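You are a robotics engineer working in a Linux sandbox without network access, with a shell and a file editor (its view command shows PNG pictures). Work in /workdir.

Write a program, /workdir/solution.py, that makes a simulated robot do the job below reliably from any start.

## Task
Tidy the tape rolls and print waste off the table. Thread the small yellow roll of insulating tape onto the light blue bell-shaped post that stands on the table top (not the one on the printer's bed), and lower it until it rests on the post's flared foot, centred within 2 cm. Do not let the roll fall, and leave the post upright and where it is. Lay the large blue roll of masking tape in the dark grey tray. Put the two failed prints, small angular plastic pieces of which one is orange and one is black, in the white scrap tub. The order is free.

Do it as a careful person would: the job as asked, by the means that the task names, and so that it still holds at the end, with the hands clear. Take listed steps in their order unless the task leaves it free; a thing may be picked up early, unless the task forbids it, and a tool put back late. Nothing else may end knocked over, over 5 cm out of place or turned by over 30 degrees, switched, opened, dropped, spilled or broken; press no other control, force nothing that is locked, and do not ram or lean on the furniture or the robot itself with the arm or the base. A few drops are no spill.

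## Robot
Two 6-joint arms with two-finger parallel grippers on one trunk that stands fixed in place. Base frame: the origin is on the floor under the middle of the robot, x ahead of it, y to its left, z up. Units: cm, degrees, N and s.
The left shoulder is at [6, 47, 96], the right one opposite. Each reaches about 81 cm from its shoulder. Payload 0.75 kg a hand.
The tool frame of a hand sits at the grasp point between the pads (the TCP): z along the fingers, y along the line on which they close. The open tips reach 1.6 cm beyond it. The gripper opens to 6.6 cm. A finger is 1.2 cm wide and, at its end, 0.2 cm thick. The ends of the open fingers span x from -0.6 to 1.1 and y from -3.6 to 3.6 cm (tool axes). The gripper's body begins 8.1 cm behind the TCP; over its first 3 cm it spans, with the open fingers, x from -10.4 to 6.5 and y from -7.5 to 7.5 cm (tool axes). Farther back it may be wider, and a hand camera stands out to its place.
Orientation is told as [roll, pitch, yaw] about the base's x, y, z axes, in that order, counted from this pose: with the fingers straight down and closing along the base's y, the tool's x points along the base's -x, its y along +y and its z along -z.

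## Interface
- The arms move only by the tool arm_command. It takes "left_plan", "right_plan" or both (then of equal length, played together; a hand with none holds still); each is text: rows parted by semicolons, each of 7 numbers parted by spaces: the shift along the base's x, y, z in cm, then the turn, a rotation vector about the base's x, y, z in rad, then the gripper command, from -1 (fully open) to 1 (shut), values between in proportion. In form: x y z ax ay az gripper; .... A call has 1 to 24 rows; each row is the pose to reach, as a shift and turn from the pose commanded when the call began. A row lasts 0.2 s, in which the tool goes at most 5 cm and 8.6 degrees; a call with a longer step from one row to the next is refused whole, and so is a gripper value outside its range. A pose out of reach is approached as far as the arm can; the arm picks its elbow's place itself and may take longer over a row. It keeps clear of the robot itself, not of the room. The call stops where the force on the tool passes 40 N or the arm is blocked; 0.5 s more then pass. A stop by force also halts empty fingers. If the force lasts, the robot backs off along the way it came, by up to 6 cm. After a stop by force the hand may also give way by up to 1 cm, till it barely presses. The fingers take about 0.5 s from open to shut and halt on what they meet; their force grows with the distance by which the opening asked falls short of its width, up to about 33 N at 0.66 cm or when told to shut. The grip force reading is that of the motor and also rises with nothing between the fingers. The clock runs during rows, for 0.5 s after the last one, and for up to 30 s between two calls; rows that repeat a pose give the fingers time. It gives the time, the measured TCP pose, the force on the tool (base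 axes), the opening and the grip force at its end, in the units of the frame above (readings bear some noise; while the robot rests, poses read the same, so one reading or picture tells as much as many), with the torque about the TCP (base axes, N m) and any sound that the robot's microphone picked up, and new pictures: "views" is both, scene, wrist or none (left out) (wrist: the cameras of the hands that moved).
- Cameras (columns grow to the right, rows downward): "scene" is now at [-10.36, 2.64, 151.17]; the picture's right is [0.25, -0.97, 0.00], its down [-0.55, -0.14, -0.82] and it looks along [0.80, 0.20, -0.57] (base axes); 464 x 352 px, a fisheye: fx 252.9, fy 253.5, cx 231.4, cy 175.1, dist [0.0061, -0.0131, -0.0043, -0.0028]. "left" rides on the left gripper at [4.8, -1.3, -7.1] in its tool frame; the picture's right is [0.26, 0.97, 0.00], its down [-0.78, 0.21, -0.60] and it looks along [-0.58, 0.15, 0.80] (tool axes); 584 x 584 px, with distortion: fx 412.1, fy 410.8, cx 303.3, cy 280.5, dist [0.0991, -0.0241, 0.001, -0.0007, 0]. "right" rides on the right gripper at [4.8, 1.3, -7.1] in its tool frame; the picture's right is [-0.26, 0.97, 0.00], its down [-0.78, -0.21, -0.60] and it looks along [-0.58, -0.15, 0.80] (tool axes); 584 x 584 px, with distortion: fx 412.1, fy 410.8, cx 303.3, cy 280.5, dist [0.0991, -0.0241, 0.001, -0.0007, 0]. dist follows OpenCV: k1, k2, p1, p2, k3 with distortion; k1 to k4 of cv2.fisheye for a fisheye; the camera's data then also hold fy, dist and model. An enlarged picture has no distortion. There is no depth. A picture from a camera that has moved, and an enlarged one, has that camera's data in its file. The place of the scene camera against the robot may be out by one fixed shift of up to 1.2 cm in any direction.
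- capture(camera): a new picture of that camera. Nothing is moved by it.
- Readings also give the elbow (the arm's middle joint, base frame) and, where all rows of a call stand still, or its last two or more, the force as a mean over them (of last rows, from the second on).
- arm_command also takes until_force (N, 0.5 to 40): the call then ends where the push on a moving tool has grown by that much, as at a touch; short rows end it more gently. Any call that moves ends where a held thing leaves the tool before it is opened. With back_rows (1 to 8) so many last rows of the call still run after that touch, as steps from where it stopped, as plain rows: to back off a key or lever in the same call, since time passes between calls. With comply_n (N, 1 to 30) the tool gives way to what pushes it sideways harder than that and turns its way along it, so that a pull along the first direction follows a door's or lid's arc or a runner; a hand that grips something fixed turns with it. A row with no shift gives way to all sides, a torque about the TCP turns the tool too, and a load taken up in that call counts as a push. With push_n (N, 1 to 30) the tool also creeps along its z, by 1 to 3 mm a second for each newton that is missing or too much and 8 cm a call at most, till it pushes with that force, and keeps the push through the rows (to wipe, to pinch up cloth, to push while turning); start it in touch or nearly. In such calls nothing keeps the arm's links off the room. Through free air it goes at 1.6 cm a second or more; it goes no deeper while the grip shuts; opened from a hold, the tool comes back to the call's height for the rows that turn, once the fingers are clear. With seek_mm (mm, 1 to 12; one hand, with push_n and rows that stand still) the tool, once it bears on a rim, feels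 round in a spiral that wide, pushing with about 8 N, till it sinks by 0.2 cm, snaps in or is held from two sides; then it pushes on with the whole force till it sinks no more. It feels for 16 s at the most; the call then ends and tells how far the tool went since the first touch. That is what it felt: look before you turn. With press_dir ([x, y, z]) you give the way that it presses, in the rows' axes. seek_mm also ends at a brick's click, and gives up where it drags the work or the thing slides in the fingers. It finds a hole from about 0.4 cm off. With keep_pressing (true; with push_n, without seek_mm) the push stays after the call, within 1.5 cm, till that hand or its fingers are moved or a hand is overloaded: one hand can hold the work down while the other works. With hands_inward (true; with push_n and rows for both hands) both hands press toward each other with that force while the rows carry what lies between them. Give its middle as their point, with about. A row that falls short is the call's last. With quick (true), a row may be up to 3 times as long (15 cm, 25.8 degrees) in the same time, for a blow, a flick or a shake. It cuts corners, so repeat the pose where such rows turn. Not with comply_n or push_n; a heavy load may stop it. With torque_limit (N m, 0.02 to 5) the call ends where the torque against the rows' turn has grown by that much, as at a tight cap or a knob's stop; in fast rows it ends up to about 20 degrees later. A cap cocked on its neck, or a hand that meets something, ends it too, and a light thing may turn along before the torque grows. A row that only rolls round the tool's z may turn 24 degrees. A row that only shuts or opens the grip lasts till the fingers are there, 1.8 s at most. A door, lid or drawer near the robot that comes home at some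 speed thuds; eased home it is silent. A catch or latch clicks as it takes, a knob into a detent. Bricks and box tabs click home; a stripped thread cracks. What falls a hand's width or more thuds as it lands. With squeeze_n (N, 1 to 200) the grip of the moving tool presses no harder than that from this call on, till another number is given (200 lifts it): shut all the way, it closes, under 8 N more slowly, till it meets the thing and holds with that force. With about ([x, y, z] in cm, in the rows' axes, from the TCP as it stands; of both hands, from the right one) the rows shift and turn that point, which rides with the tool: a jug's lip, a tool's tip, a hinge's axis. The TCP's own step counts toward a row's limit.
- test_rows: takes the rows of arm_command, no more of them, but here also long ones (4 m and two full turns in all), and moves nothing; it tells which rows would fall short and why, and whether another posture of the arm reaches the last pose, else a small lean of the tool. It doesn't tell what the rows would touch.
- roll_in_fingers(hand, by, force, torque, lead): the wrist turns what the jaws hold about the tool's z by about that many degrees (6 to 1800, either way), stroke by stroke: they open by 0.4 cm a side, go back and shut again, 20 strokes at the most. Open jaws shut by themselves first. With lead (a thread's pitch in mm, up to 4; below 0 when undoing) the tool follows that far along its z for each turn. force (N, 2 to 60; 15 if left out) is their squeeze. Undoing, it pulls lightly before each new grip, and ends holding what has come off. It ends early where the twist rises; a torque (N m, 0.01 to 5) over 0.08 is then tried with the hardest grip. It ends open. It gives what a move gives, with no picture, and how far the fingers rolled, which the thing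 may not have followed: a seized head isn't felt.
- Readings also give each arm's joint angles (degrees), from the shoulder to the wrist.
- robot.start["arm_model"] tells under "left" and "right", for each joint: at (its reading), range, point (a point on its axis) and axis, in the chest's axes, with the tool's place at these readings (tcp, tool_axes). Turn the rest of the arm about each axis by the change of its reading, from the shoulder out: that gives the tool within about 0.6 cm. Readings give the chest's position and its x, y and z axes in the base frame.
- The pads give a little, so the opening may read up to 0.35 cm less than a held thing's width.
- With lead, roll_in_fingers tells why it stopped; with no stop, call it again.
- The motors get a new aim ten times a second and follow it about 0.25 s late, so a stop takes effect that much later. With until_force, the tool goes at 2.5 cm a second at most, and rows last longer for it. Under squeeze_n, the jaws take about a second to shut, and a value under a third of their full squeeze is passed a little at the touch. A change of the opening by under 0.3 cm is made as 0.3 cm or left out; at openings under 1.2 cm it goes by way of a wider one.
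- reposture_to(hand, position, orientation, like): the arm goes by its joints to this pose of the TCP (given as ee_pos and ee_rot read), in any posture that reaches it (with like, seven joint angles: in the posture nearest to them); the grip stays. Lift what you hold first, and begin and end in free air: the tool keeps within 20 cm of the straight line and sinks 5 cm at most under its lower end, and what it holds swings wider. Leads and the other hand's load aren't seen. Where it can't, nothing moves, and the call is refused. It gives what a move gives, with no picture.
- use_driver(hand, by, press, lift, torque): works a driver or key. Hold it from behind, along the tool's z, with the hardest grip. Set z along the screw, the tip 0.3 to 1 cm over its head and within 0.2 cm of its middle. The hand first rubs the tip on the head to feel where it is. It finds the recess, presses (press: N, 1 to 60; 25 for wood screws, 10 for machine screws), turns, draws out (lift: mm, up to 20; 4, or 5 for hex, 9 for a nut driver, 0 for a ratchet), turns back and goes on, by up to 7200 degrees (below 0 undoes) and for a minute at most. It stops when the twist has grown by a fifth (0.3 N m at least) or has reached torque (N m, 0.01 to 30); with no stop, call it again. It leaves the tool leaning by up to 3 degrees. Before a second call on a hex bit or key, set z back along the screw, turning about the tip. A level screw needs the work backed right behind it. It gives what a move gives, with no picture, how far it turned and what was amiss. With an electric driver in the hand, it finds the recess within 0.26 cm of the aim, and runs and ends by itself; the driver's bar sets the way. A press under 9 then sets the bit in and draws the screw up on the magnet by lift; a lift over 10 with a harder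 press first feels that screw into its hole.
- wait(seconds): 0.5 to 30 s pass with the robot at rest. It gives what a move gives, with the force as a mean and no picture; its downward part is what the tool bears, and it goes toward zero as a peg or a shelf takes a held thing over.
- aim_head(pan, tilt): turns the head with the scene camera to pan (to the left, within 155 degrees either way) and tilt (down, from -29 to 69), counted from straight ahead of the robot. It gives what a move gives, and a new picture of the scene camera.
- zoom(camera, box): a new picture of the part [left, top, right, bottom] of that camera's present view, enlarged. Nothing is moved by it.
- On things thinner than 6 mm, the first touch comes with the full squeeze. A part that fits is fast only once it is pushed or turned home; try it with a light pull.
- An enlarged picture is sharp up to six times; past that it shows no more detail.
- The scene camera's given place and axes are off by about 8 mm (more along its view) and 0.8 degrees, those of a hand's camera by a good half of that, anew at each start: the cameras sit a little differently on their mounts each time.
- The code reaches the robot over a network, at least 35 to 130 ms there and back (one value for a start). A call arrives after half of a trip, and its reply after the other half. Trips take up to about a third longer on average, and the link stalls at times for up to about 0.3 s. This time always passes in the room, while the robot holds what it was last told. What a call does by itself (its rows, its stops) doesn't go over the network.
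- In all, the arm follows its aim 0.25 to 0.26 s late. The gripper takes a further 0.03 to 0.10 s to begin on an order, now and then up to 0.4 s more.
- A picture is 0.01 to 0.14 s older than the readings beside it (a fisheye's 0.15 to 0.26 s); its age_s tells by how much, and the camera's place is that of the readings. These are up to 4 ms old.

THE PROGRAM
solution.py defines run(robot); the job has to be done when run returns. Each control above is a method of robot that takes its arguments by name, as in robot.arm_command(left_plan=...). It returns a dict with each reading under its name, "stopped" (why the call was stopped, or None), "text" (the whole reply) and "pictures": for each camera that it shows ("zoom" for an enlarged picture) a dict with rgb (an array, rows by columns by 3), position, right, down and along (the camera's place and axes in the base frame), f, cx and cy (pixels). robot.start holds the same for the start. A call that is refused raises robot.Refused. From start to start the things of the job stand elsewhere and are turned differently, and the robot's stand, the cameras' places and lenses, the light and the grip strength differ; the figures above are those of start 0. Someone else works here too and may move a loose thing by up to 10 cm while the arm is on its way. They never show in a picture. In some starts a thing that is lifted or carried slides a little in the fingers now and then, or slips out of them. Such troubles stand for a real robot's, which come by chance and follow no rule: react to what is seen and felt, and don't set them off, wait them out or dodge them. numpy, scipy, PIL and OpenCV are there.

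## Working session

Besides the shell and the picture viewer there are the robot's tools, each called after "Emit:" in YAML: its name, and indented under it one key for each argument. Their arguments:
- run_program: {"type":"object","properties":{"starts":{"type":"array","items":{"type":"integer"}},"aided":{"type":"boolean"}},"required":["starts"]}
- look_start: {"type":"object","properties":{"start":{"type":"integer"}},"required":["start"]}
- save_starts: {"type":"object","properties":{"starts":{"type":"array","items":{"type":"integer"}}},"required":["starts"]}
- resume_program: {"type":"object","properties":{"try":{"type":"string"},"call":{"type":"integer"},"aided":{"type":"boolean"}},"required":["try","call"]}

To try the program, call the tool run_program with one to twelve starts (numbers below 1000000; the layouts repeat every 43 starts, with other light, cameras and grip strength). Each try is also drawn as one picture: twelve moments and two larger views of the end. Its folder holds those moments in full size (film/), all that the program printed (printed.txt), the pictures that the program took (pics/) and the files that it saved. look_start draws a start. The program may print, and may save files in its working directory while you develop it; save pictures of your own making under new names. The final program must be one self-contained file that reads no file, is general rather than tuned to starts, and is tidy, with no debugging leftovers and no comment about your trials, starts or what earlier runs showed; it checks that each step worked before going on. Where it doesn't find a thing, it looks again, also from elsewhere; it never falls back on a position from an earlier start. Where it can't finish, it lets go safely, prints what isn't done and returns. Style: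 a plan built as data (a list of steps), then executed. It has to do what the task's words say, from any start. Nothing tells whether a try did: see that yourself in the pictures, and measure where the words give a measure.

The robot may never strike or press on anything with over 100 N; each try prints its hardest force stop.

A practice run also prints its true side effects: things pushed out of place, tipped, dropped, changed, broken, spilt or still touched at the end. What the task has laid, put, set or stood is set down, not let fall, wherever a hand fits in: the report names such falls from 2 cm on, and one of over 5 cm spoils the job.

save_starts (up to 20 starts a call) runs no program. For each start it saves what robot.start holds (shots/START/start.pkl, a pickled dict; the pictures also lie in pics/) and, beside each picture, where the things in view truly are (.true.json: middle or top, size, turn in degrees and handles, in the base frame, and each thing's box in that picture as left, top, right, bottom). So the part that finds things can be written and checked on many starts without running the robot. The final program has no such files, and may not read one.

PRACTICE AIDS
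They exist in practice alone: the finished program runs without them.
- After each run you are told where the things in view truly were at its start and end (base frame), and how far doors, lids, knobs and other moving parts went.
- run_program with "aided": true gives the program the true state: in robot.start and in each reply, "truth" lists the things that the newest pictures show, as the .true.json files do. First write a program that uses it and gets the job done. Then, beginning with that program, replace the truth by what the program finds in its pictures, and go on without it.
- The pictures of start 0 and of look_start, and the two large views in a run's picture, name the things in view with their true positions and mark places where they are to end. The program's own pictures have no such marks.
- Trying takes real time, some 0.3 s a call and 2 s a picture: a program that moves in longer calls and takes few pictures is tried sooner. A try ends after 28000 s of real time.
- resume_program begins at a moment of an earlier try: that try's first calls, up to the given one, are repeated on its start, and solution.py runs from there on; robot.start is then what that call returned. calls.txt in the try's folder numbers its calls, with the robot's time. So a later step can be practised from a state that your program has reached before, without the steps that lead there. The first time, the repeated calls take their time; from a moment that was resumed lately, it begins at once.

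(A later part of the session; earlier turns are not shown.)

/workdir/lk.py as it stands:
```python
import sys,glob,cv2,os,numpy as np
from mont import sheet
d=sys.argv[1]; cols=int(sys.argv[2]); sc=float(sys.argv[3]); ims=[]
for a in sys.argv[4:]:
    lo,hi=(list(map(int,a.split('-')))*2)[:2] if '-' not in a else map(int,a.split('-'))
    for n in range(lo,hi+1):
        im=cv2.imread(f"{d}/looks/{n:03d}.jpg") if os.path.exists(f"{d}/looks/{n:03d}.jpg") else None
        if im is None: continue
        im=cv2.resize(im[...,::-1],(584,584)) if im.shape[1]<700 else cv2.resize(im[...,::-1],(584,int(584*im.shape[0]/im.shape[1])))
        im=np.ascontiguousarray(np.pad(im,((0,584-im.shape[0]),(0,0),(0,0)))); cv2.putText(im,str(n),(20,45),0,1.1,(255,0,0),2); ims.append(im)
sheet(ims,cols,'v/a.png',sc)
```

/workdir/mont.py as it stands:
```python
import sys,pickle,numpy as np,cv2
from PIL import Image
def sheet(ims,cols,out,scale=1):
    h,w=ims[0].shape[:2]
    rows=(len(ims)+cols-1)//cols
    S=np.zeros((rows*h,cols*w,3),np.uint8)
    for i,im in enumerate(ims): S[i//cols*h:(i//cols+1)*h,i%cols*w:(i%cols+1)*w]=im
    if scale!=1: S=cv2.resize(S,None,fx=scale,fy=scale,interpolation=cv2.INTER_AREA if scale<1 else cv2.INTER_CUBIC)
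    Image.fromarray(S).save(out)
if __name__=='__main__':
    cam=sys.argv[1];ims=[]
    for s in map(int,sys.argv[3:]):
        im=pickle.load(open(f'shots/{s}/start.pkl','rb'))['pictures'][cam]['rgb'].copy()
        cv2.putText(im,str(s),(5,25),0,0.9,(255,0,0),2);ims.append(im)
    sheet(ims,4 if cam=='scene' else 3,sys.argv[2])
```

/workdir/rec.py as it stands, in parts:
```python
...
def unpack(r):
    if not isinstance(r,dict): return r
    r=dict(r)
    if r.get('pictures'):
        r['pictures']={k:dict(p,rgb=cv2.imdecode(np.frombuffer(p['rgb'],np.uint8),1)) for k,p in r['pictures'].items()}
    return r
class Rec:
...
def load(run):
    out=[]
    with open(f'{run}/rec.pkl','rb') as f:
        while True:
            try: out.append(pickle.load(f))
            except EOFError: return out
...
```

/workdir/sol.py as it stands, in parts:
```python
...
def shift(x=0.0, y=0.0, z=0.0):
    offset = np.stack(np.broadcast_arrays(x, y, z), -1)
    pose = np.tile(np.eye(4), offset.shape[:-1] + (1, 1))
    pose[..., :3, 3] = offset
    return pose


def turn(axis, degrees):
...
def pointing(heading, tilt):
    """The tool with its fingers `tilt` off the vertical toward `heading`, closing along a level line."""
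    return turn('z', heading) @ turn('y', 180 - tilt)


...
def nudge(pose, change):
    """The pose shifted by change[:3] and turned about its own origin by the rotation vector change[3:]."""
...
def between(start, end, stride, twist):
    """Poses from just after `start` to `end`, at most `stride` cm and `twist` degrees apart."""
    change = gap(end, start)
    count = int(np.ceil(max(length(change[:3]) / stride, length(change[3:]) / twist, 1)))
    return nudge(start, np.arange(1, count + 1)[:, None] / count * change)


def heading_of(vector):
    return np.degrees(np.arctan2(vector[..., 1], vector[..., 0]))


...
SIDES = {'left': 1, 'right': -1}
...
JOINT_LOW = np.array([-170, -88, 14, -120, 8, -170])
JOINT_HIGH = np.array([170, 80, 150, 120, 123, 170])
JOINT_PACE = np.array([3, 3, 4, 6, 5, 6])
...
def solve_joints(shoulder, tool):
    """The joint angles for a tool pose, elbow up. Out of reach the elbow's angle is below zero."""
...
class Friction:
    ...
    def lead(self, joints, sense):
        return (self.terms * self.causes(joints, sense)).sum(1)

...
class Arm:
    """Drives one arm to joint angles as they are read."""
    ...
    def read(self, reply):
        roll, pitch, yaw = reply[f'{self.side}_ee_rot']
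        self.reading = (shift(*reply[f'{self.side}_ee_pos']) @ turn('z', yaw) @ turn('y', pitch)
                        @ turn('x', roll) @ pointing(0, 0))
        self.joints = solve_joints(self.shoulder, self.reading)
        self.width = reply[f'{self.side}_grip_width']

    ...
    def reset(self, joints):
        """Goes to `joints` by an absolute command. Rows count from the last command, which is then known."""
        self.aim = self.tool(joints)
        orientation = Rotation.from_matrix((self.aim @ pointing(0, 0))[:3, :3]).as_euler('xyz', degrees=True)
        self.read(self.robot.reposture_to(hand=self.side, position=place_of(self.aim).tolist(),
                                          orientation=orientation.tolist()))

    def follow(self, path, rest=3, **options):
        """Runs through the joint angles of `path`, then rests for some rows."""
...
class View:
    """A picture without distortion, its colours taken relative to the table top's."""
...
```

```bash
cd /workdir; cat > c1.py <<'EOF'
from sol import *
from rec import *
import sys
np.set_printoptions(precision=2,suppress=True,linewidth=200)
def series(d):
    """list of (n, side, cmd rows joints, result joints, force, stopped, width)"""
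    R=load(d); out=[]; aim={}
    class F: start=R[0][2]
    arms={s:Arm(F,s) for s in SIDES}
    for n,(name,kw,r) in enumerate(R):
        if isinstance(r,str) or 'left_ee_pos' not in r or n==0: continue
        prev={s:a.joints for s,a in arms.items()}
        for a in arms.values(): a.read(r)
        if name=='reposture_to':
            s=kw['hand']; ro,pi,ya=kw['orientation']; aim[s]=shift(*kw['position'])@turn('z',ya)@turn('y',pi)@turn('x',ro)@pointing(0,0)
        if name=='arm_command':
            s='left' if 'left_plan' in kw else 'right'; rows=np.array([[float(x) for x in row.split()] for row in kw[s+'_plan'].split(';')])
            P=nudge(aim[s],np.c_[rows[:,:3],np.degrees(rows[:,3:6])]); q=solve_joints(arms[s].shoulder,np.r_[aim[s][None],P]); aim[s]=P[-1]
            out.append(dict(n=n,side=s,cmd=q,q0=prev[s],q=arms[s].joints,force=np.array(r[s+'_wrist_force']),stopped=r['stopped'],w=arms[s].width,raw=r[s+'_joint angles'],text=r['text']))
            if r['stopped']: aim[s]=arms[s].reading
    return out
if __name__=='__main__':
    for e in series(sys.argv[1]):
        if int(sys.argv[2])<=e['n']<=int(sys.argv[3]):
            print(e['n'],e['side'][0],len(e['cmd'])-1,'q',e['q'].round().astype(int),'dq',e['q']-e['q0'],'lead',e['cmd'][-1]-e['q'],'F',e['force'].round().astype(int))
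            if e['stopped']: print(e['text'][:700])
EOF
python3 c1.py runs/013_start1 105 200;  python3 lk.py runs/013_start1 4 0.7 51-54 60 68 96 103 111-122 158 189
```

```text
105 r 1 q [  0 -16  81   0 114   0] dq [-0.03 -0.05  0.08  0.   -0.03 -0.03] lead [ 0.13 -1.06 -0.07 -0.01  0.35  0.15] F [10  1 10]
106 l 23 q [-31  42  35   1  89  -3] dq [-31.24  57.84 -46.71   0.65 -25.91  -2.71] lead [-0.01  0.63 -2.86  0.08  0.8   0.02] F [-23  14 -10]
108 l 19 q [-7 15 76  1 91 -2] dq [ 24.63 -27.57  41.5   -0.12   2.18   0.96] lead [ 0.17 -0.55  0.46 -0.12 -0.1   0.08] F [2 0 8]
110 l 13 q [ 0 12 99  0 55  0] dq [  6.57  -3.11  22.53  -0.94 -35.75   2.04] lead [ 0.27 -0.13  0.39 -0.08 -0.57  0.17] F [ 3 -2  7]
112 l 5 q [ 0 12 99  0 55  0] dq [ 0.02 -0.    0.43  0.02 -0.43 -0.09] lead [ 0.25 -0.13 -0.04 -0.1  -0.14  0.26] F [ 4 -2  6]
113 l 9 q [  0  15 104   0  46   1] dq [ 0.12  2.79  4.52 -0.16 -8.5   0.84] lead [-0.19 -0.12  0.42  0.45 -0.75 -0.54] F [ 3 -1  7]
115 l 5 q [  0  15 104   0  46   1] dq [-0.04  0.04  0.01  0.15 -0.05 -0.15] lead [-0.15 -0.16  0.41  0.3  -0.7  -0.4 ] F [3 0 8]
116 l 9 q [ 0 13 97  0 53  0] dq [-0.1  -1.99 -6.18  0.52  6.47 -0.35] lead [-0.06 -2.22 -0.88 -0.    0.35 -0.24] F [ -1   0 -11]
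118 l 24 q [-28  40  23   5  85 -20] dq [-28.11  27.07 -74.16   5.27  32.43 -20.74] lead [-0.15 -0.59 -0.57  0.15 -0.23 -0.24] F [-25  14 -19]
119 l 9 q [-28  56  23   5  85 -21] dq [-0.16 16.72 -0.   -0.01 -0.43 -0.08] lead [ 0.03 -0.2  -0.85  0.12  0.34 -0.17] F [ 6 -4  6]
121 l 8 q [-28  56  34   6  78 -21] dq [ 0.36 -0.66 10.39  0.23 -6.87 -0.52] lead [ 0.13 -2.8  -0.66  0.06  0.33 -0.14] F [ 32 -17   4]
123 l 10 q [-28  57  22   6  86 -21] dq [ -0.28   1.26 -11.31  -0.19   7.74   0.43] lead [-0.02 -0.98 -0.04 -0.19 -0.49  0.  ] F [-31  17 -11]
124 l 8 q [-28  55  33   6  77 -21] dq [ 0.12 -2.18 11.2   0.18 -8.1  -0.4 ] lead [ 0.16 -2.61 -1.02  0.07  0.33 -0.04] F [ 33 -19   4]
126 l 8 q [-28  56  25   6  84 -21] dq [ 0.02  0.86 -8.34 -0.12  6.06  0.38] lead [-0.13  0.12 -2.45 -0.21  1.15  0.19] F [-32  18 -12]
127 l 8 q [-28  55  31   6  79 -21] dq [-0.11 -0.71  6.29  0.28 -4.52 -0.41] lead [-0.06 -2.02 -0.88 -0.1  -0.09  0.13] F [ 27 -14   5]
129 l 7 q [-28  57  24   5  85 -20] dq [ 0.13  1.83 -7.83 -0.69  5.53  1.09] lead [ 0.08 -0.27 -1.49  0.1   0.36 -0.29] F [-30  17 -11]
130 l 7 q [-28  55  32   6  78 -21] dq [-0.05 -1.3   8.62  0.55 -6.48 -1.1 ] lead [-0.17 -2.58 -1.07  0.16  0.18 -0.1 ] F [ 33 -18   5]
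132 l 8 q [-28  57  22   6  86 -21] dq [-0.18  1.48 -9.88 -0.06  7.53  0.27] lead [-0.02 -0.89 -0.1  -0.1  -0.65  0.22] F [-18  10  -6]
133 l 4 q [-28  57  25   5  84 -20] dq [ 0.08 -0.36  2.2  -0.24 -1.4   0.5 ] lead [ 0.13 -2.98 -0.31  0.09 -0.14 -0.  ] F [ 6 -3  2]
t: 231.1
left_ee_pos: [59.88, 20.05, 98.2]
left_ee_rot: [0.0, -15.6, -7.9]
left_wrist_force: [6.0, -2.8, 2.4]
left_mean force: [29.53, -17.11, 6.99]
left_ft_torque: [0.24, 0.19, 0.09]
left_grip_width: 1.73
left_gripper_force: 33.3
left_joint angles: [28.3, 45.4, 0.0, 35.7, -5.4, 84.3, 20.3]
left_elbow: [28.49, 34.9, 112.8]
right_ee_pos: [24.6, -47.15, 117.94]
right_ee_rot: [-0.2, -0.5, -0.5]
right_wrist_force: [-1.2, 0.0, -0.5]
right_mean force: [2.09, -0.21, 1.36]
right_ft_torque: [0.0, 0.05, 0.04]
right_grip_width: 6.6
right_gripper_force: 0.1
right_joint angles: [-0.3, -27.9, 0.0, 93.0, -0.2, 114.4, 0.1]
right_elbow: [-2.8, -47.0, 125.3]
left joints allow a turn about the tool's z of: [19
134 r 5 q [  0 -17  82   0 114   0] dq [ 0.    0.01 -0.03 -0.    0.02 -0.  ] lead [ 0.19 -0.6  -0.38 -0.    0.2   0.11] F [-1  0 -1]
138 l 10 q [-28  55  24   6  84 -21] dq [ 0.07 -1.7  -0.9   0.55  0.01 -0.87] lead [ 0.08  0.8  -0.2  -0.06  0.4  -0.02] F [ 1 -3  5]
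140 l 10 q [-28  54  33   6  78 -22] dq [ 0.09 -0.43  9.13 -0.21 -5.9  -0.49] lead [-0.01  1.1  -0.72 -0.08  0.33 -0.21] F [ 9 -5  6]
142 l 8 q [-28  55  38   6  73 -23] dq [-0.14  0.2   5.46  0.48 -5.71 -0.92] lead [-0.1   1.42 -0.88 -0.16  0.14 -0.04] F [ 5 -2  6]
144 l 5 q [-28  55  38   6  72 -23] dq [-0.02 -0.05  0.14  0.15 -0.13 -0.08] lead [-0.08  1.48 -1.02 -0.3   0.27  0.03] F [-7  5 -3]
145 l 8 q [-28  55  32   6  78 -22] dq [-0.02  0.61 -6.8  -0.42  5.84  0.54] lead [ 0.2   1.25 -1.19 -0.35  0.55  0.2 ] F [-28  15  -8]
146 l 7 q [-28  57  24   6  85 -22] dq [ 0.02  1.5  -7.87 -0.23  6.71  0.6 ] lead [ 0.25  0.99 -0.95 -0.28  0.47  0.37] F [-32  17 -10]
147 l 5 q [-28  57  24   6  85 -21] dq [ 0.03 -0.03 -0.01 -0.01  0.04  0.03] lead [ 0.22  1.03 -0.94 -0.27  0.42  0.34] F [-19  11  -9]
148 l 9 q [-31  45  29   1  94  -5] dq [ -2.46 -12.06   5.14  -5.12   8.83  16.57] lead [-0.49 -2.21  2.59  0.39 -1.12  0.05] F [ 28 -16  10]
150 l 9 q [-43  27  43   1 108  -2] dq [-12.7  -17.35  14.33   0.21  13.84   2.69] lead [-0.41 -2.18  3.22  0.38 -1.45  0.01] F [ 17 -15  11]
152 l 13 q [-30   9  83   0  82  -1] dq [ 13.29 -18.17  40.17  -0.42 -25.62   1.19] lead [-0.04 -0.62  1.6   0.49 -1.46 -0.26] F [ 14 -10   8]
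154 l 14 q [-30   5 110  -1  40   0] dq [  0.27  -4.04  26.41  -0.96 -41.68   1.18] lead [-0.21  2.25  0.9   0.88 -1.79 -0.7 ] F [ 1 -2  7]
156 l 5 q [-30   5 110  -1  40   0] dq [ 0.    0.06  0.1  -0.   -0.05  0.01] lead [-0.21  2.19  0.8   0.89 -1.74 -0.71] F [ 0 -2  7]
157 l 9 q [-30  10 113  -1  32   0] dq [-0.19  4.6   3.07 -0.1  -8.26  0.32] lead [-0.39  2.36  0.28  1.19 -1.36 -1.22] F [ 3 -1  7]
159 l 9 q [-30   5 108   0  40   0] dq [ 0.27 -4.43 -4.52  0.49  7.65 -0.9 ] lead [-0.29  0.38 -0.19  1.1  -0.97 -1.02] F [ -1  -1 -10]
160 l 10 q [-30  10 112  -1  32   0] dq [-0.19  5.02  3.95 -0.42 -7.27  0.56] lead [-0.52  2.28  0.29  1.16 -1.32 -1.14] F [ 1 -2  7]
162 l 10 q [-30   6 108   0  40   0] dq [ 0.04 -4.61 -4.06  0.24  7.27 -0.19] lead [-0.52  0.12 -0.16  1.39 -0.88 -1.49] F [ -1  -2 -11]
163 l 9 q [-30  10 113  -1  32   0] dq [-0.32  4.31  4.25 -0.23 -7.67 -0.26] lead [-0.21  2.37  0.12  1.38 -0.95 -1.2 ] F [ 0 -2  5]
165 l 9 q [-30   6 108   0  40  -1] dq [ 0.22 -4.04 -4.72  0.97  8.07 -0.68] lead [-0.15 -0.14  0.26  0.89 -1.06 -0.62] F [ -1   0 -11]
166 l 10 q [-30  10 113  -1  32   0] dq [ 0.27  3.93  4.99 -1.15 -8.22  1.45] lead [-0.36  2.29  0.12  1.3  -0.91 -1.24] F [ 1 -2  8]
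168 l 10 q [-30   5 109   0  40   0] dq [-0.21 -4.6  -4.26  0.84  7.85 -0.81] lead [-0.55  0.38 -0.29  1.02 -0.75 -1.2 ] F [  0   1 -10]
169 l 4 q [-30   6 109   0  40   0] dq [ 0.04  1.1  -0.03 -0.55  0.13  0.1 ] lead [-0.6   1.95  0.4   1.28 -0.8  -1.31] F [0 1 5]
170 l 5 q [-30   6 109   0  40   0] dq [-0.01  0.02  0.03  0.01  0.05 -0.02] lead [-0.59  1.93  0.38  1.28 -0.85 -1.29] F [-1  0  4]
171 l 20 q [  0 -14  78   1 115  -1] dq [ 30.13 -20.54 -30.39   1.16  75.06  -0.81] lead [-0.46 -1.52  2.89  0.68 -1.33 -0.12] F [ 1 -1 -9]
172 r 5 q [  0 -17  82   0 114   0] dq [ 0.    0.02 -0.01  0.   -0.01  0.  ] lead [ 0.19 -0.66 -0.36 -0.    0.25  0.11] F [-1  0  0]
176 l 18 q [-44  28  44   1 107  -3] dq [-43.85  41.96 -34.47   0.46  -8.25  -1.9 ] lead [-0.32 -0.35  2.31  0.5  -1.56  0.11] F [-14  15 -13]
178 l 13 q [-30   9  83   1  82  -1] dq [ 13.32 -18.86  39.13  -0.23 -25.12   1.86] lead [-0.04 -0.93  2.02  0.42 -1.32 -0.22] F [ 14 -10   7]
180 l 14 q [-30   5 111  -1  39   1] dq [  0.61  -4.15  27.81  -1.73 -42.18   1.76] lead [-0.34  2.01  0.54  1.08 -1.15 -1.09] F [ 0 -1  6]
182 l 5 q [-30   5 111  -1  39   1] dq [ 0.01  0.04  0.03 -0.01  0.03  0.02] lead [-0.35  1.97  0.51  1.09 -1.18 -1.11] F [-1  0  5]
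183 l 9 q [-30   9 113  -1  32   0] dq [-0.31  4.64  2.14 -0.04 -7.29 -0.45] lead [-0.49  2.19  0.53  1.38 -1.4  -1.14] F [ 2 -2  8]
185 l 9 q [-30   5 109   0  39   0] dq [ 0.12 -4.15 -3.84  0.71  7.29 -0.32] lead [-0.29  0.16  0.04  1.19 -0.93 -1.23] F [  0   0 -10]
186 l 9 q [-30  10 112   0  32   0] dq [-0.29  4.82  3.34 -0.04 -7.35  0.05] lead [-0.31  2.09  0.56  0.92 -1.32 -1.01] F [ 2 -1  7]
188 l 7 q [-30  14 108  -1  32   0] dq [ 0.38  3.63 -3.88 -0.67  0.16  0.28] lead [-0.36  2.05 -0.59  1.5  -0.67 -1.55] F [-15   6   1]
190 l 6 q [-30   9 112  -1  32   0] dq [-0.2  -4.36  3.6   0.3  -0.14 -0.16] lead [-0.5   0.3   0.49  1.56 -1.23 -1.54] F [14 -8  0]
191 l 7 q [-30  13 109   0  32  -1] dq [-0.08  3.99 -3.18  0.08  0.08 -0.6 ] lead [-0.48  2.68 -1.19  1.67 -0.49 -1.17] F [-14   9   4]
193 l 6 q [-30  10 112   0  32   0] dq [ 0.1  -3.43  2.66  0.11 -0.12  0.63] lead [-0.23  0.29  0.57  1.58 -1.06 -1.26] F [13 -9 -2]
194 l 6 q [-30  14 108   0  33   0] dq [ 0.02  3.85 -3.33  0.04  0.68  0.34] lead [-0.56  2.41 -0.63  1.59 -0.87 -2.  ] F [-15   8   2]
196 l 6 q [-30  10 112   0  32   0] dq [ 0.03 -3.99  3.81 -0.13 -0.82 -0.58] lead [-0.56  0.27  0.52  1.56 -1.16 -1.72] F [14 -9 -1]
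197 l 6 q [-30  14 108   0  32  -1] dq [-0.02  3.84 -3.52  0.03  0.48 -0.5 ] lead [-0.64  2.5  -0.88  1.7  -0.68 -1.31] F [-16   9   6]
199 l 6 q [-30  10 112   0  32  -1] dq [-0.12 -3.89  3.34  0.58 -0.24  0.13] lead [-0.51  0.37  0.58  1.1  -1.31 -0.79] F [13 -6  0]
200 l 4 q [-30  11 112   0  32   0] dq [ 0.04  0.78  0.36 -0.34 -0.14  0.86] lead [-0.31  1.92  0.64  1.37 -1.38 -1.28] F [ 2 -2  7]
```

View /workdir/v/a.png

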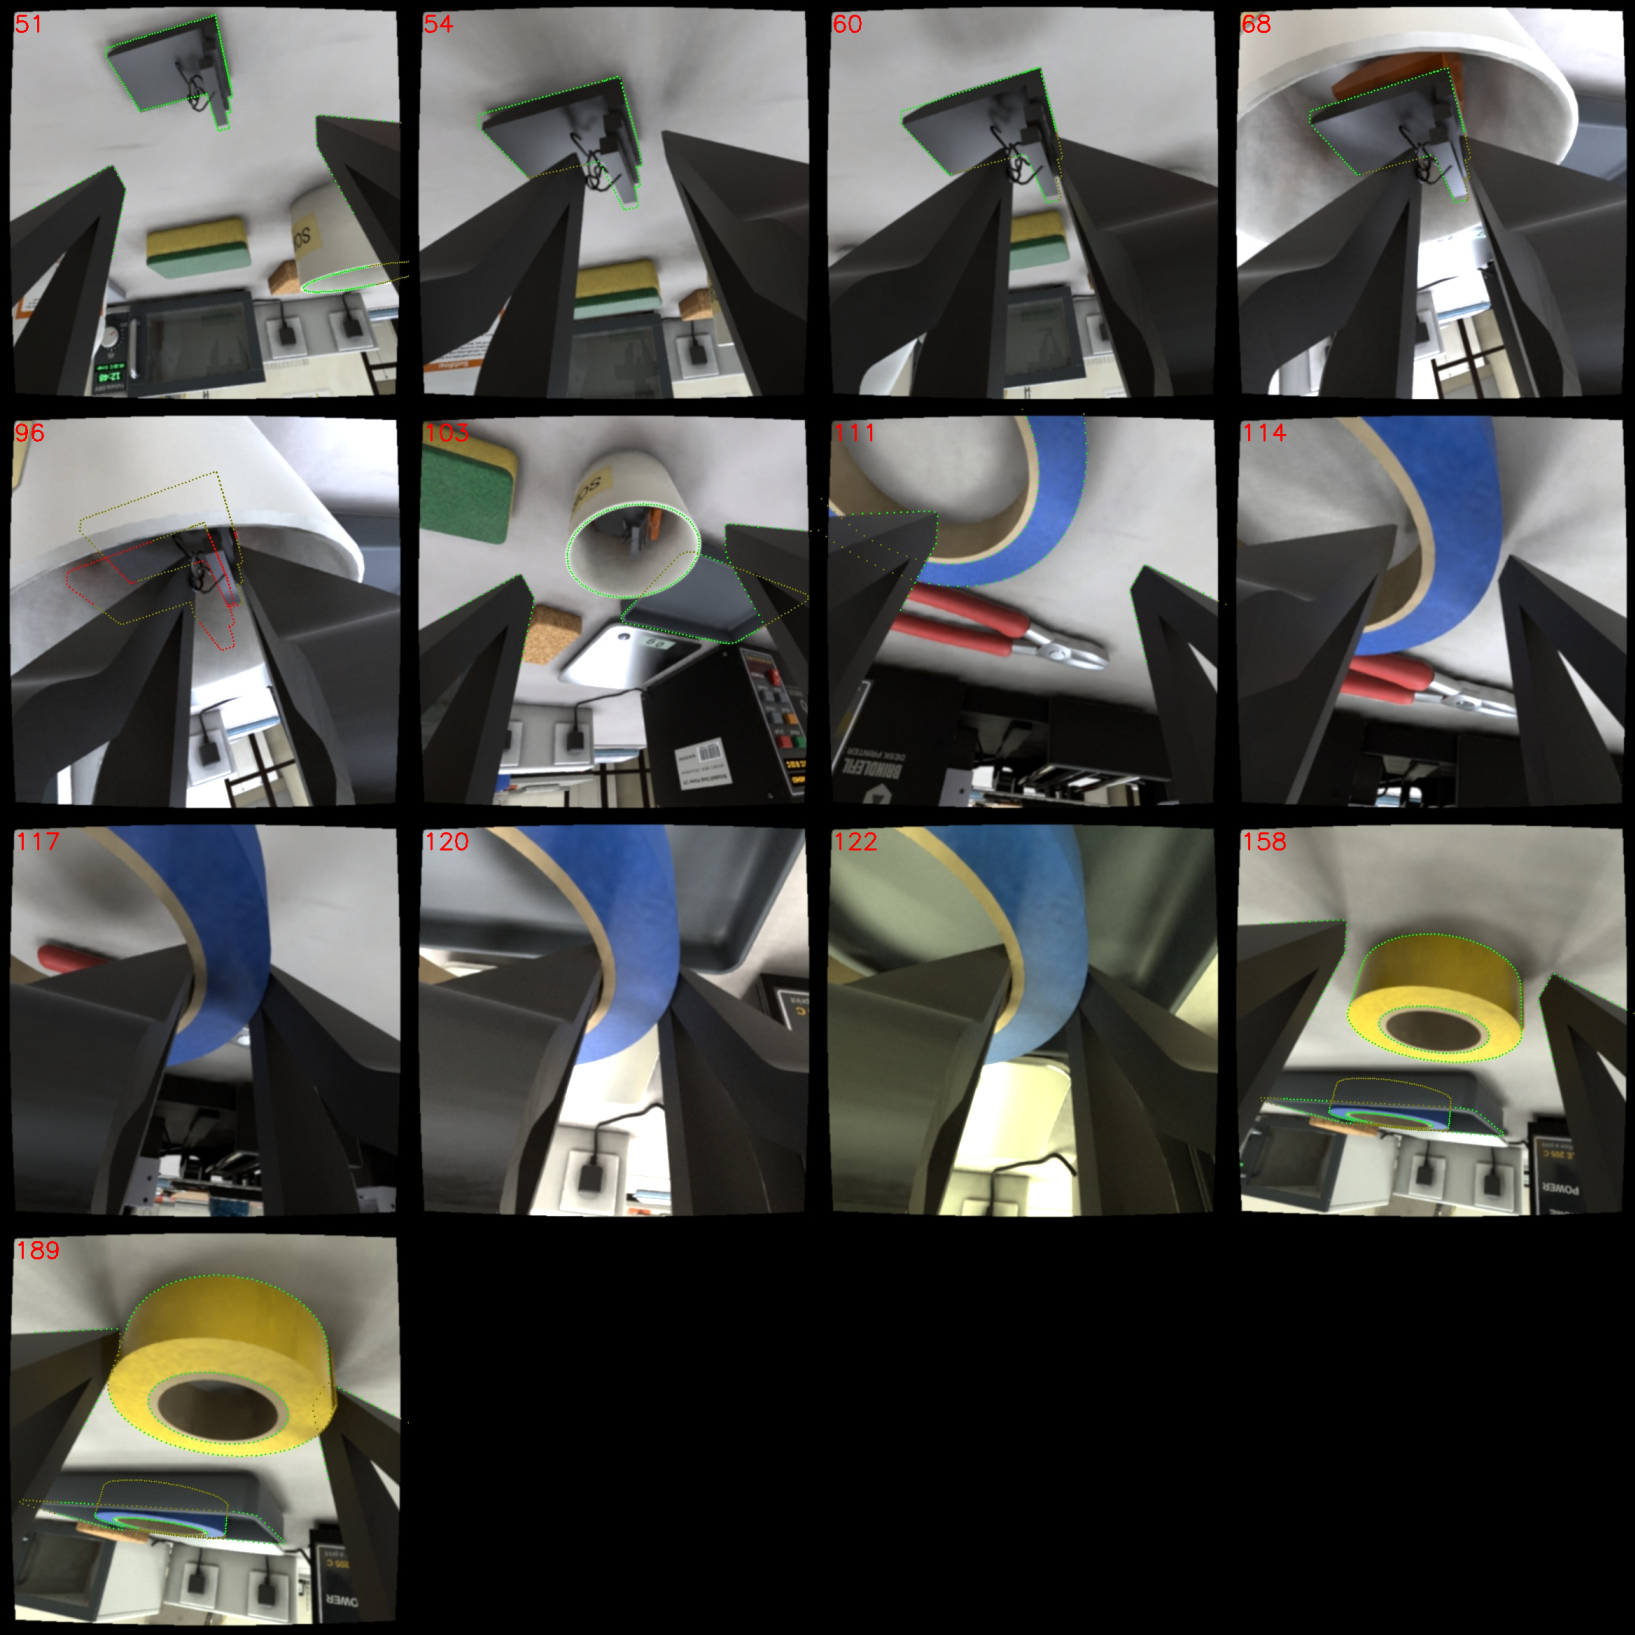

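```bash
cd /workdir; cat > c2.py <<'EOF'
from c1 import *
import glob,pickle
def data(pat):
    D=[]
    for d in sorted(sum((glob.glob(p) for p in pat),[])):
        try: S=series(d)
        except FileNotFoundError: continue
        for side in SIDES:
            seq=[]; sense=np.zeros(6)
            for e in S:
                if e['side']!=side: continue
                if e['stopped']: break
                c=e['cmd']; dc=np.diff(c,axis=0); last=np.zeros(6)
                for row in dc: last=np.where(np.abs(row)>0.04,np.sign(row),last)
                drv=(last!=0)&(np.abs(e['q']-e['q0'])>0.15)
                sense=np.where(last!=0,last,sense)
                if len(c)==25 and np.abs(dc[-2:]).max()>0.01: continue
                if drv.any(): seq.append(dict(n=e['n'],q=e['q'],lead=c[-1]-e['q'],sense=sense.copy(),drv=drv,w=e['w'],dq=e['q']-e['q0']))
            if len(seq)>2: D.append((d,side,seq))
    return D
if __name__=='__main__':
    D=data(['runs/01[0-3]*']); print([(d[-7:],s[0],len(q)) for d,s,q in D])
    R=load('runs/013_start1')
    for n,(name,kw,r) in enumerate(R):
        if name=='capture' and n in (8,10,12,20,27,32,34,36,38,45,54,107,109,111,114,117,120,122,149,151,158,189):
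            p=unpack(r)['pictures'][kw['camera']]; v=View.of([p]); im=cv2.GaussianBlur(p['rgb'].astype(np.float32),(0,0),2)
            print(n,kw['camera'][0],'white',np.round(im[292,292]/np.median(v.colours[285:300,285:300],(0,1))).astype(int) if 0 else '',np.median(cv2.GaussianBlur(p['rgb'],(0,0),1).reshape(-1,3),0), 'mean',p['rgb'].mean().round(),'w',np.round(np.percentile(p['rgb'].reshape(-1,3),80,axis=0)/np.percentile(v.colours[v.filled>0],80,axis=0)))
EOF
python3 c2.py
```

```text
[('_start2', 'l', 10), ('_start2', 'r', 19), ('start46', 'l', 3), ('start46', 'r', 4), ('start48', 'l', 3), ('start48', 'r', 4), ('start52', 'l', 3), ('start52', 'r', 4), ('start57', 'l', 3), ('start57', 'r', 4), ('start58', 'l', 3), ('start58', 'r', 4), ('start59', 'l', 3), ('start59', 'r', 4), ('start69', 'l', 3), ('start69', 'r', 4), ('start77', 'l', 3), ('start77', 'r', 4), ('start81', 'l', 3), ('start81', 'r', 4), ('start83', 'l', 3), ('start83', 'r', 4), ('_start1', 'r', 31), ('_start1', 'l', 14), ('_start1', 'r', 49)]
8 r white  [104. 100.  83.] mean 98.0 w [178. 165. 149.]
10 r white  [148. 132. 120.] mean 109.0 w [168. 154. 142.]
12 r white  [164. 150. 135.] mean 116.0 w [183. 168. 155.]
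20 r white  [95. 91. 74.] mean 89.0 w [163. 151. 137.]
27 r white  [115. 100.  95.] mean 85.0 w [171. 156. 144.]
32 r white  [65. 53. 43.] mean 75.0 w [155. 144. 132.]
34 r white  [71. 56. 47.] mean 80.0 w [163. 151. 135.]
36 r white  [69. 52. 43.] mean 71.0 w [141. 130. 114.]
38 r white  [63. 51. 43.] mean 68.0 w [115. 102.  88.]
45 r white  [93. 90. 68.] mean 90.0 w [167. 155. 141.]
54 r white  [104.  93.  77.] mean 91.0 w [180. 165. 150.]
107 l white  [82. 80. 77.] mean 86.0 w [124. 115. 102.]
109 l white  [80. 79. 69.] mean 84.0 w [165. 153. 138.]
111 l white  [65. 62. 49.] mean 71.0 w [145. 134. 121.]
114 l white  [44. 49. 47.] mean 62.0 w [134. 123. 110.]
117 l white  [38. 41. 40.] mean 62.0 w [167. 154. 138.]
120 l white  [38. 39. 39.] mean 52.0 w [97. 92. 87.]
122 l white  [37. 38. 36.] mean 50.0 w [ 95.  88. 104.]
149 l white  [74. 75. 71.] mean 85.0 w [138. 128. 114.]
151 l white  [131. 123. 108.] mean 105.0 w [163. 152. 137.]
158 l white  [110. 100.  78.] mean 88.0 w [150. 138. 133.]
189 l white  [98. 86. 55.] mean 82.0 w [144. 132. 130.]
```

```bash
cd /workdir; cat > solution.py <<'EOF'
import sys; sys.path.insert(0,'/workdir')
from sol import *
from rec import Rec
def run(robot):
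    rng=np.random.default_rng(int(abs(robot.start['left_wrist_force'][0])*100+robot.start['pictures']['scene']['rgb'].sum()%1000))
    robot=Rec(robot); arms={s:Arm(robot,s) for s in SIDES}
    for a in arms.values(): a.reset(a.home)
    def go(a,q):
        n=int(np.max(np.abs(q-a.joints)/JOINT_PACE))+1; a.follow(np.linspace(a.joints,q,n+1)[1:])
    for s,a in arms.items():
        for k in range(6):
            while True:
                p=np.array([rng.uniform(30,58),rng.uniform(-10,14) if s=='right' or k%2 else rng.uniform(10,45),114.])
                if p[1]>14 and p[0]>46: continue
                T=shift(*p)@pointing(heading_of(p-a.shoulder)+rng.normal(0,15),rng.uniform(10,50)); q=solve_joints(a.shoulder,T)
                if (q>JOINT_LOW+[0,0,12,0,5,0]).all() and (q<JOINT_HIGH-5).all(): break
            try:
                go(a,q)
                for dz in (-2.6,-4.4,-7.4,-3):
                    G=shift(*rng.normal(0,.12,2),dz)@T
                    a.follow(solve_joints(a.shoulder,between(a.reading,G,0.7,3)))
            except Trouble as t:
                a.reset(a.joints+a.friction.lead(a.joints,np.zeros(6)))
        go(a,a.home)
EOF
```

```text
(no output)
```

Emit:
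run_program:
  starts: [43,86,129,172]
  aided: true

```text
start 43: the program ran to its end; ended at 158 s after 64 calls; force stops 0; side effects: none; picture: runs/014_start43/film.png
truly, at the start (base frame, cm): insulating tape middle [34.1, 23.0, 90.9], turned 12.0 degrees; light blue printed post middle [31.4, 9.8, 96.9], turned -90.0 degrees; masking tape middle [36.6, 39.6, 91.2], turned -62.0 degrees; finished parts tray middle [58.5, 10.5, 91.4], turned -88.0 degrees; failed print middle [28.8, -11.1, 91.3], turned 60.0 degrees; scrap tub middle [61.3, -6.2, 93.5], turned -90.0 degrees; failed print middle [40.5, -4.9, 91.3], turned -16.0 degrees; stop key middle [65.4, 25.7, 106.1], slid to -0.0 (shut 0.0, open 0.3); print key middle [65.4, 29.3, 106.1], slid to -0.0 (shut 0.0, open 0.3); feed key middle [65.4, 25.7, 103.0], slid to -0.0 (shut 0.0, open 0.3); sponge middle [56.0, -19.0, 91.6]; heat key middle [65.4, 29.3, 103.0], slid to -0.0 (shut 0.0, open 0.3); home key middle [65.4, 25.7, 99.9], slid to -0.0 (shut 0.0, open 0.3); bed key middle [65.4, 29.3, 99.9], slid to -0.0 (shut 0.0, open 0.3); printer power switch middle [65.2, 29.3, 96.7], turned to 14.0 degrees (shut -14.0, open 14.0); bed cleaner spray middle [57.0, -34.0, 101.2], turned 60.0 degrees
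truly, at the end (base frame, cm): insulating tape middle [34.1, 23.0, 90.9], turned 12.0 degrees; light blue printed post middle [31.4, 9.8, 96.9], turned -90.0 degrees; masking tape middle [36.6, 39.6, 91.2], turned -62.0 degrees; finished parts tray middle [58.5, 10.5, 91.4], turned -88.0 degrees; failed print middle [28.8, -11.1, 91.3], turned 60.0 degrees; scrap tub middle [61.3, -6.2, 93.5], turned -90.0 degrees; failed print middle [40.5, -4.9, 91.3], turned -16.0 degrees; bed cleaner spray trigger middle [55.5, -36.7, 108.0], turned to -0.0 degrees (shut 0.0, open 20.0); bed cleaner spray middle [57.0, -34.0, 101.2], turned 60.0 degrees; hex key middle [55.0, 64.0, 90.2], turned -78.0 degrees; pliers middle [57.3, 41.0, 90.8], turned 82.0 degrees
truly, parts that move: stop key slides from 0 (shut) to 3 (open) mm: -0 at the start, -0 to -0 on the way, -0 at the end; print key slides from 0 (shut) to 3 (open) mm: -0 at the start, -0 to -0 on the way, -0 at the end; feed key slides from 0 (shut) to 3 (open) mm: -0 at the start, -0 to -0 on the way, -0 at the end; heat key slides from 0 (shut) to 3 (open) mm: -0 at the start, -0 to -0 on the way, -0 at the end; home key slides from 0 (shut) to 3 (open) mm: -0 at the start, -0 to -0 on the way, -0 at the end; bed key slides from 0 (shut) to 3 (open) mm: -0 at the start, -0 to -0 on the way, -0 at the end; printer power switch turns from -14 (shut) to 14 (open) degrees: 14 at the start, 14 to 14 on the way, 14 at the end; bench scale tare button slides from 0 (shut) to 2 (open) mm: -0 at the start, -0 to -0 on the way, -0 at the end

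start 86: the program ran to its end; ended at 149 s after 64 calls; force stops 0; side effects: none; picture: runs/014_start86/film.png
truly, at the start (base frame, cm): insulating tape middle [34.1, 23.0, 90.9], turned 12.0 degrees; light blue printed post middle [31.4, 9.8, 96.9], turned -90.0 degrees; masking tape middle [36.6, 39.6, 91.2], turned -62.0 degrees; finished parts tray middle [58.5, 10.5, 91.4], turned -88.0 degrees; failed print middle [28.8, -11.1, 91.3], turned 60.0 degrees; scrap tub middle [61.3, -6.2, 93.5], turned -90.0 degrees; failed print middle [40.5, -4.9, 91.3], turned -16.0 degrees; bed cleaner spray trigger middle [55.5, -36.7, 108.0], turned to -0.0 degrees (shut 0.0, open 20.0); bed cleaner spray middle [57.0, -34.0, 101.2], turned 60.0 degrees; stop key middle [65.4, 25.7, 106.1], slid to -0.0 (shut 0.0, open 0.3); print key middle [65.4, 29.3, 106.1], slid to -0.0 (shut 0.0, open 0.3); feed key middle [65.4, 25.7, 103.0], slid to -0.0 (shut 0.0, open 0.3); heat key middle [65.4, 29.3, 103.0], slid to -0.0 (shut 0.0, open 0.3); home key middle [65.4, 25.7, 99.9], slid to -0.0 (shut 0.0, open 0.3); bed key middle [65.4, 29.3, 99.9], slid to -0.0 (shut 0.0, open 0.3); printer power switch middle [65.2, 29.3, 96.7], turned to 14.0 degrees (shut -14.0, open 14.0)
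truly, at the end (base frame, cm): insulating tape middle [34.1, 23.0, 90.9], turned 12.0 degrees; light blue printed post middle [31.4, 9.8, 96.9], turned -90.0 degrees; masking tape middle [36.6, 39.6, 91.2], turned -62.0 degrees; finished parts tray middle [58.5, 10.5, 91.4], turned -88.0 degrees; failed print middle [28.8, -11.1, 91.3], turned 60.0 degrees; scrap tub middle [61.3, -6.2, 93.5], turned -90.0 degrees; failed print middle [40.5, -4.9, 91.3], turned -16.0 degrees; bed cleaner spray trigger middle [55.5, -36.7, 108.0], turned to -0.0 degrees (shut 0.0, open 20.0); bed cleaner spray middle [57.0, -34.0, 101.2], turned 60.0 degrees; hex key middle [55.0, 64.0, 90.2], turned -78.0 degrees; pliers middle [57.3, 41.0, 90.8], turned 82.0 degrees
truly, parts that move: bed cleaner spray trigger turns from 0 (shut) to 20 (open) degrees: -0 at the start, -0 to -0 on the way, -0 at the end; stop key slides from 0 (shut) to 3 (open) mm: -0 at the start, -0 to -0 on the way, -0 at the end; print key slides from 0 (shut) to 3 (open) mm: -0 at the start, -0 to -0 on the way, -0 at the end; feed key slides from 0 (shut) to 3 (open) mm: -0 at the start, -0 to -0 on the way, -0 at the end; heat key slides from 0 (shut) to 3 (open) mm: -0 at the start, -0 to -0 on the way, -0 at the end; home key slides from 0 (shut) to 3 (open) mm: -0 at the start, -0 to -0 on the way, -0 at the end; bed key slides from 0 (shut) to 3 (open) mm: -0 at the start, -0 to -0 on the way, -0 at the end; printer power switch turns from -14 (shut) to 14 (open) degrees: 14 at the start, 14 to 14 on the way, 14 at the end

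start 129: the program ran to its end; ended at 153 s after 64 calls; force stops 0; side effects: none; picture: runs/014_start129/film.png
truly, at the start (base frame, cm): insulating tape middle [34.1, 23.0, 90.9], turned 12.0 degrees; light blue printed post middle [31.4, 9.8, 96.9], turned -90.0 degrees; masking tape middle [36.6, 39.6, 91.2], turned -62.0 degrees; finished parts tray middle [58.5, 10.5, 91.4], turned -88.0 degrees; failed print middle [28.8, -11.1, 91.3], turned 60.0 degrees; scrap tub middle [61.3, -6.2, 93.5], turned -90.0 degrees; failed print middle [40.5, -4.9, 91.3], turned -16.0 degrees; bed cleaner spray trigger middle [55.5, -36.7, 108.0], turned to -0.0 degrees (shut 0.0, open 20.0); bed cleaner spray middle [57.0, -34.0, 101.2], turned 60.0 degrees; stop key middle [65.4, 25.7, 106.1], slid to -0.0 (shut 0.0, open 0.3); print key middle [65.4, 29.3, 106.1], slid to -0.0 (shut 0.0, open 0.3); feed key middle [65.4, 25.7, 103.0], slid to -0.0 (shut 0.0, open 0.3); heat key middle [65.4, 29.3, 103.0], slid to -0.0 (shut 0.0, open 0.3); home key middle [65.4, 25.7, 99.9], slid to -0.0 (shut 0.0, open 0.3); bed key middle [65.4, 29.3, 99.9], slid to -0.0 (shut 0.0, open 0.3); printer power switch middle [65.2, 29.3, 96.7], turned to 14.0 degrees (shut -14.0, open 14.0)
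truly, at the end (base frame, cm): insulating tape middle [34.1, 23.0, 90.9], turned 12.0 degrees; light blue printed post middle [31.4, 9.8, 96.9], turned -90.0 degrees; masking tape middle [36.6, 39.6, 91.2], turned -62.0 degrees; finished parts tray middle [58.5, 10.5, 91.4], turned -88.0 degrees; failed print middle [28.8, -11.1, 91.3], turned 60.0 degrees; scrap tub middle [61.3, -6.2, 93.5], turned -90.0 degrees; failed print middle [40.5, -4.9, 91.3], turned -16.0 degrees; bed cleaner spray trigger middle [55.5, -36.7, 108.0], turned to -0.0 degrees (shut 0.0, open 20.0); bed cleaner spray middle [57.0, -34.0, 101.2], turned 60.0 degrees; hex key middle [55.0, 64.0, 90.2], turned -78.0 degrees; pliers middle [57.3, 41.0, 90.8], turned 82.0 degrees
truly, parts that move: bed cleaner spray trigger turns from 0 (shut) to 20 (open) degrees: -0 at the start, -0 to -0 on the way, -0 at the end; stop key slides from 0 (shut) to 3 (open) mm: -0 at the start, -0 to -0 on the way, -0 at the end; print key slides from 0 (shut) to 3 (open) mm: -0 at the start, -0 to -0 on the way, -0 at the end; feed key slides from 0 (shut) to 3 (open) mm: -0 at the start, -0 to -0 on the way, -0 at the end; heat key slides from 0 (shut) to 3 (open) mm: -0 at the start, -0 to -0 on the way, -0 at the end; home key slides from 0 (shut) to 3 (open) mm: -0 at the start, -0 to -0 on the way, -0 at the end; bed key slides from 0 (shut) to 3 (open) mm: -0 at the start, -0 to -0 on the way, -0 at the end; printer power switch turns from -14 (shut) to 14 (open) degrees: 14 at the start, 14 to 14 on the way, 14 at the end

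start 172: the program ran to its end; ended at 157 s after 64 calls; force stops 0; side effects: none; picture: runs/014_start172/film.png
truly, at the start (base frame, cm): insulating tape middle [34.1, 23.0, 90.9], turned 12.0 degrees; light blue printed post middle [31.4, 9.8, 96.9], turned -90.0 degrees; masking tape middle [36.6, 39.6, 91.2], turned -62.0 degrees; finished parts tray middle [58.5, 10.5, 91.4], turned -88.0 degrees; failed print middle [28.8, -11.1, 91.3], turned 60.0 degrees; scrap tub middle [61.3, -6.2, 93.5], turned -90.0 degrees; failed print middle [40.5, -4.9, 91.3], turned -16.0 degrees; bed cleaner spray trigger middle [55.5, -36.7, 108.0], turned to -0.0 degrees (shut 0.0, open 20.0); bed cleaner spray middle [57.0, -34.0, 101.2], turned 60.0 degrees; stop key middle [65.4, 25.7, 106.1], slid to -0.0 (shut 0.0, open 0.3); print key middle [65.4, 29.3, 106.1], slid to -0.0 (shut 0.0, open 0.3); feed key middle [65.4, 25.7, 103.0], slid to -0.0 (shut 0.0, open 0.3); heat key middle [65.4, 29.3, 103.0], slid to -0.0 (shut 0.0, open 0.3); home key middle [65.4, 25.7, 99.9], slid to -0.0 (shut 0.0, open 0.3); bed key middle [65.4, 29.3, 99.9], slid to -0.0 (shut 0.0, open 0.3); printer power switch middle [65.2, 29.3, 96.7], turned to 14.0 degrees (shut -14.0, open 14.0)
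truly, at the end (base frame, cm): insulating tape middle [34.1, 23.0, 90.9], turned 12.0 degrees; light blue printed post middle [31.4, 9.8, 96.9], turned -90.0 degrees; masking tape middle [36.6, 39.6, 91.2], turned -62.0 degrees; finished parts tray middle [58.5, 10.5, 91.4], turned -88.0 degrees; failed print middle [28.8, -11.1, 91.3], turned 60.0 degrees; scrap tub middle [61.3, -6.2, 93.5], turned -90.0 degrees; failed print middle [40.5, -4.9, 91.3], turned -16.0 degrees; bed cleaner spray trigger middle [55.5, -36.7, 108.0], turned to -0.0 degrees (shut 0.0, open 20.0); bed cleaner spray middle [57.0, -34.0, 101.2], turned 60.0 degrees; hex key middle [55.0, 64.0, 90.2], turned -78.0 degrees; pliers middle [57.3, 41.0, 90.8], turned 82.0 degrees
truly, parts that move: bed cleaner spray trigger turns from 0 (shut) to 20 (open) degrees: -0 at the start, -0 to -0 on the way, -0 at the end; stop key slides from 0 (shut) to 3 (open) mm: -0 at the start, -0 to -0 on the way, -0 at the end; print key slides from 0 (shut) to 3 (open) mm: -0 at the start, -0 to -0 on the way, -0 at the end; feed key slides from 0 (shut) to 3 (open) mm: -0 at the start, -0 to -0 on the way, -0 at the end; heat key slides from 0 (shut) to 3 (open) mm: -0 at the start, -0 to -0 on the way, -0 at the end; home key slides from 0 (shut) to 3 (open) mm: -0 at the start, -0 to -0 on the way, -0 at the end; bed key slides from 0 (shut) to 3 (open) mm: -0 at the start, -0 to -0 on the way, -0 at the end; printer power switch turns from -14 (shut) to 14 (open) degrees: 14 at the start, 14 to 14 on the way, 14 at the end
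```

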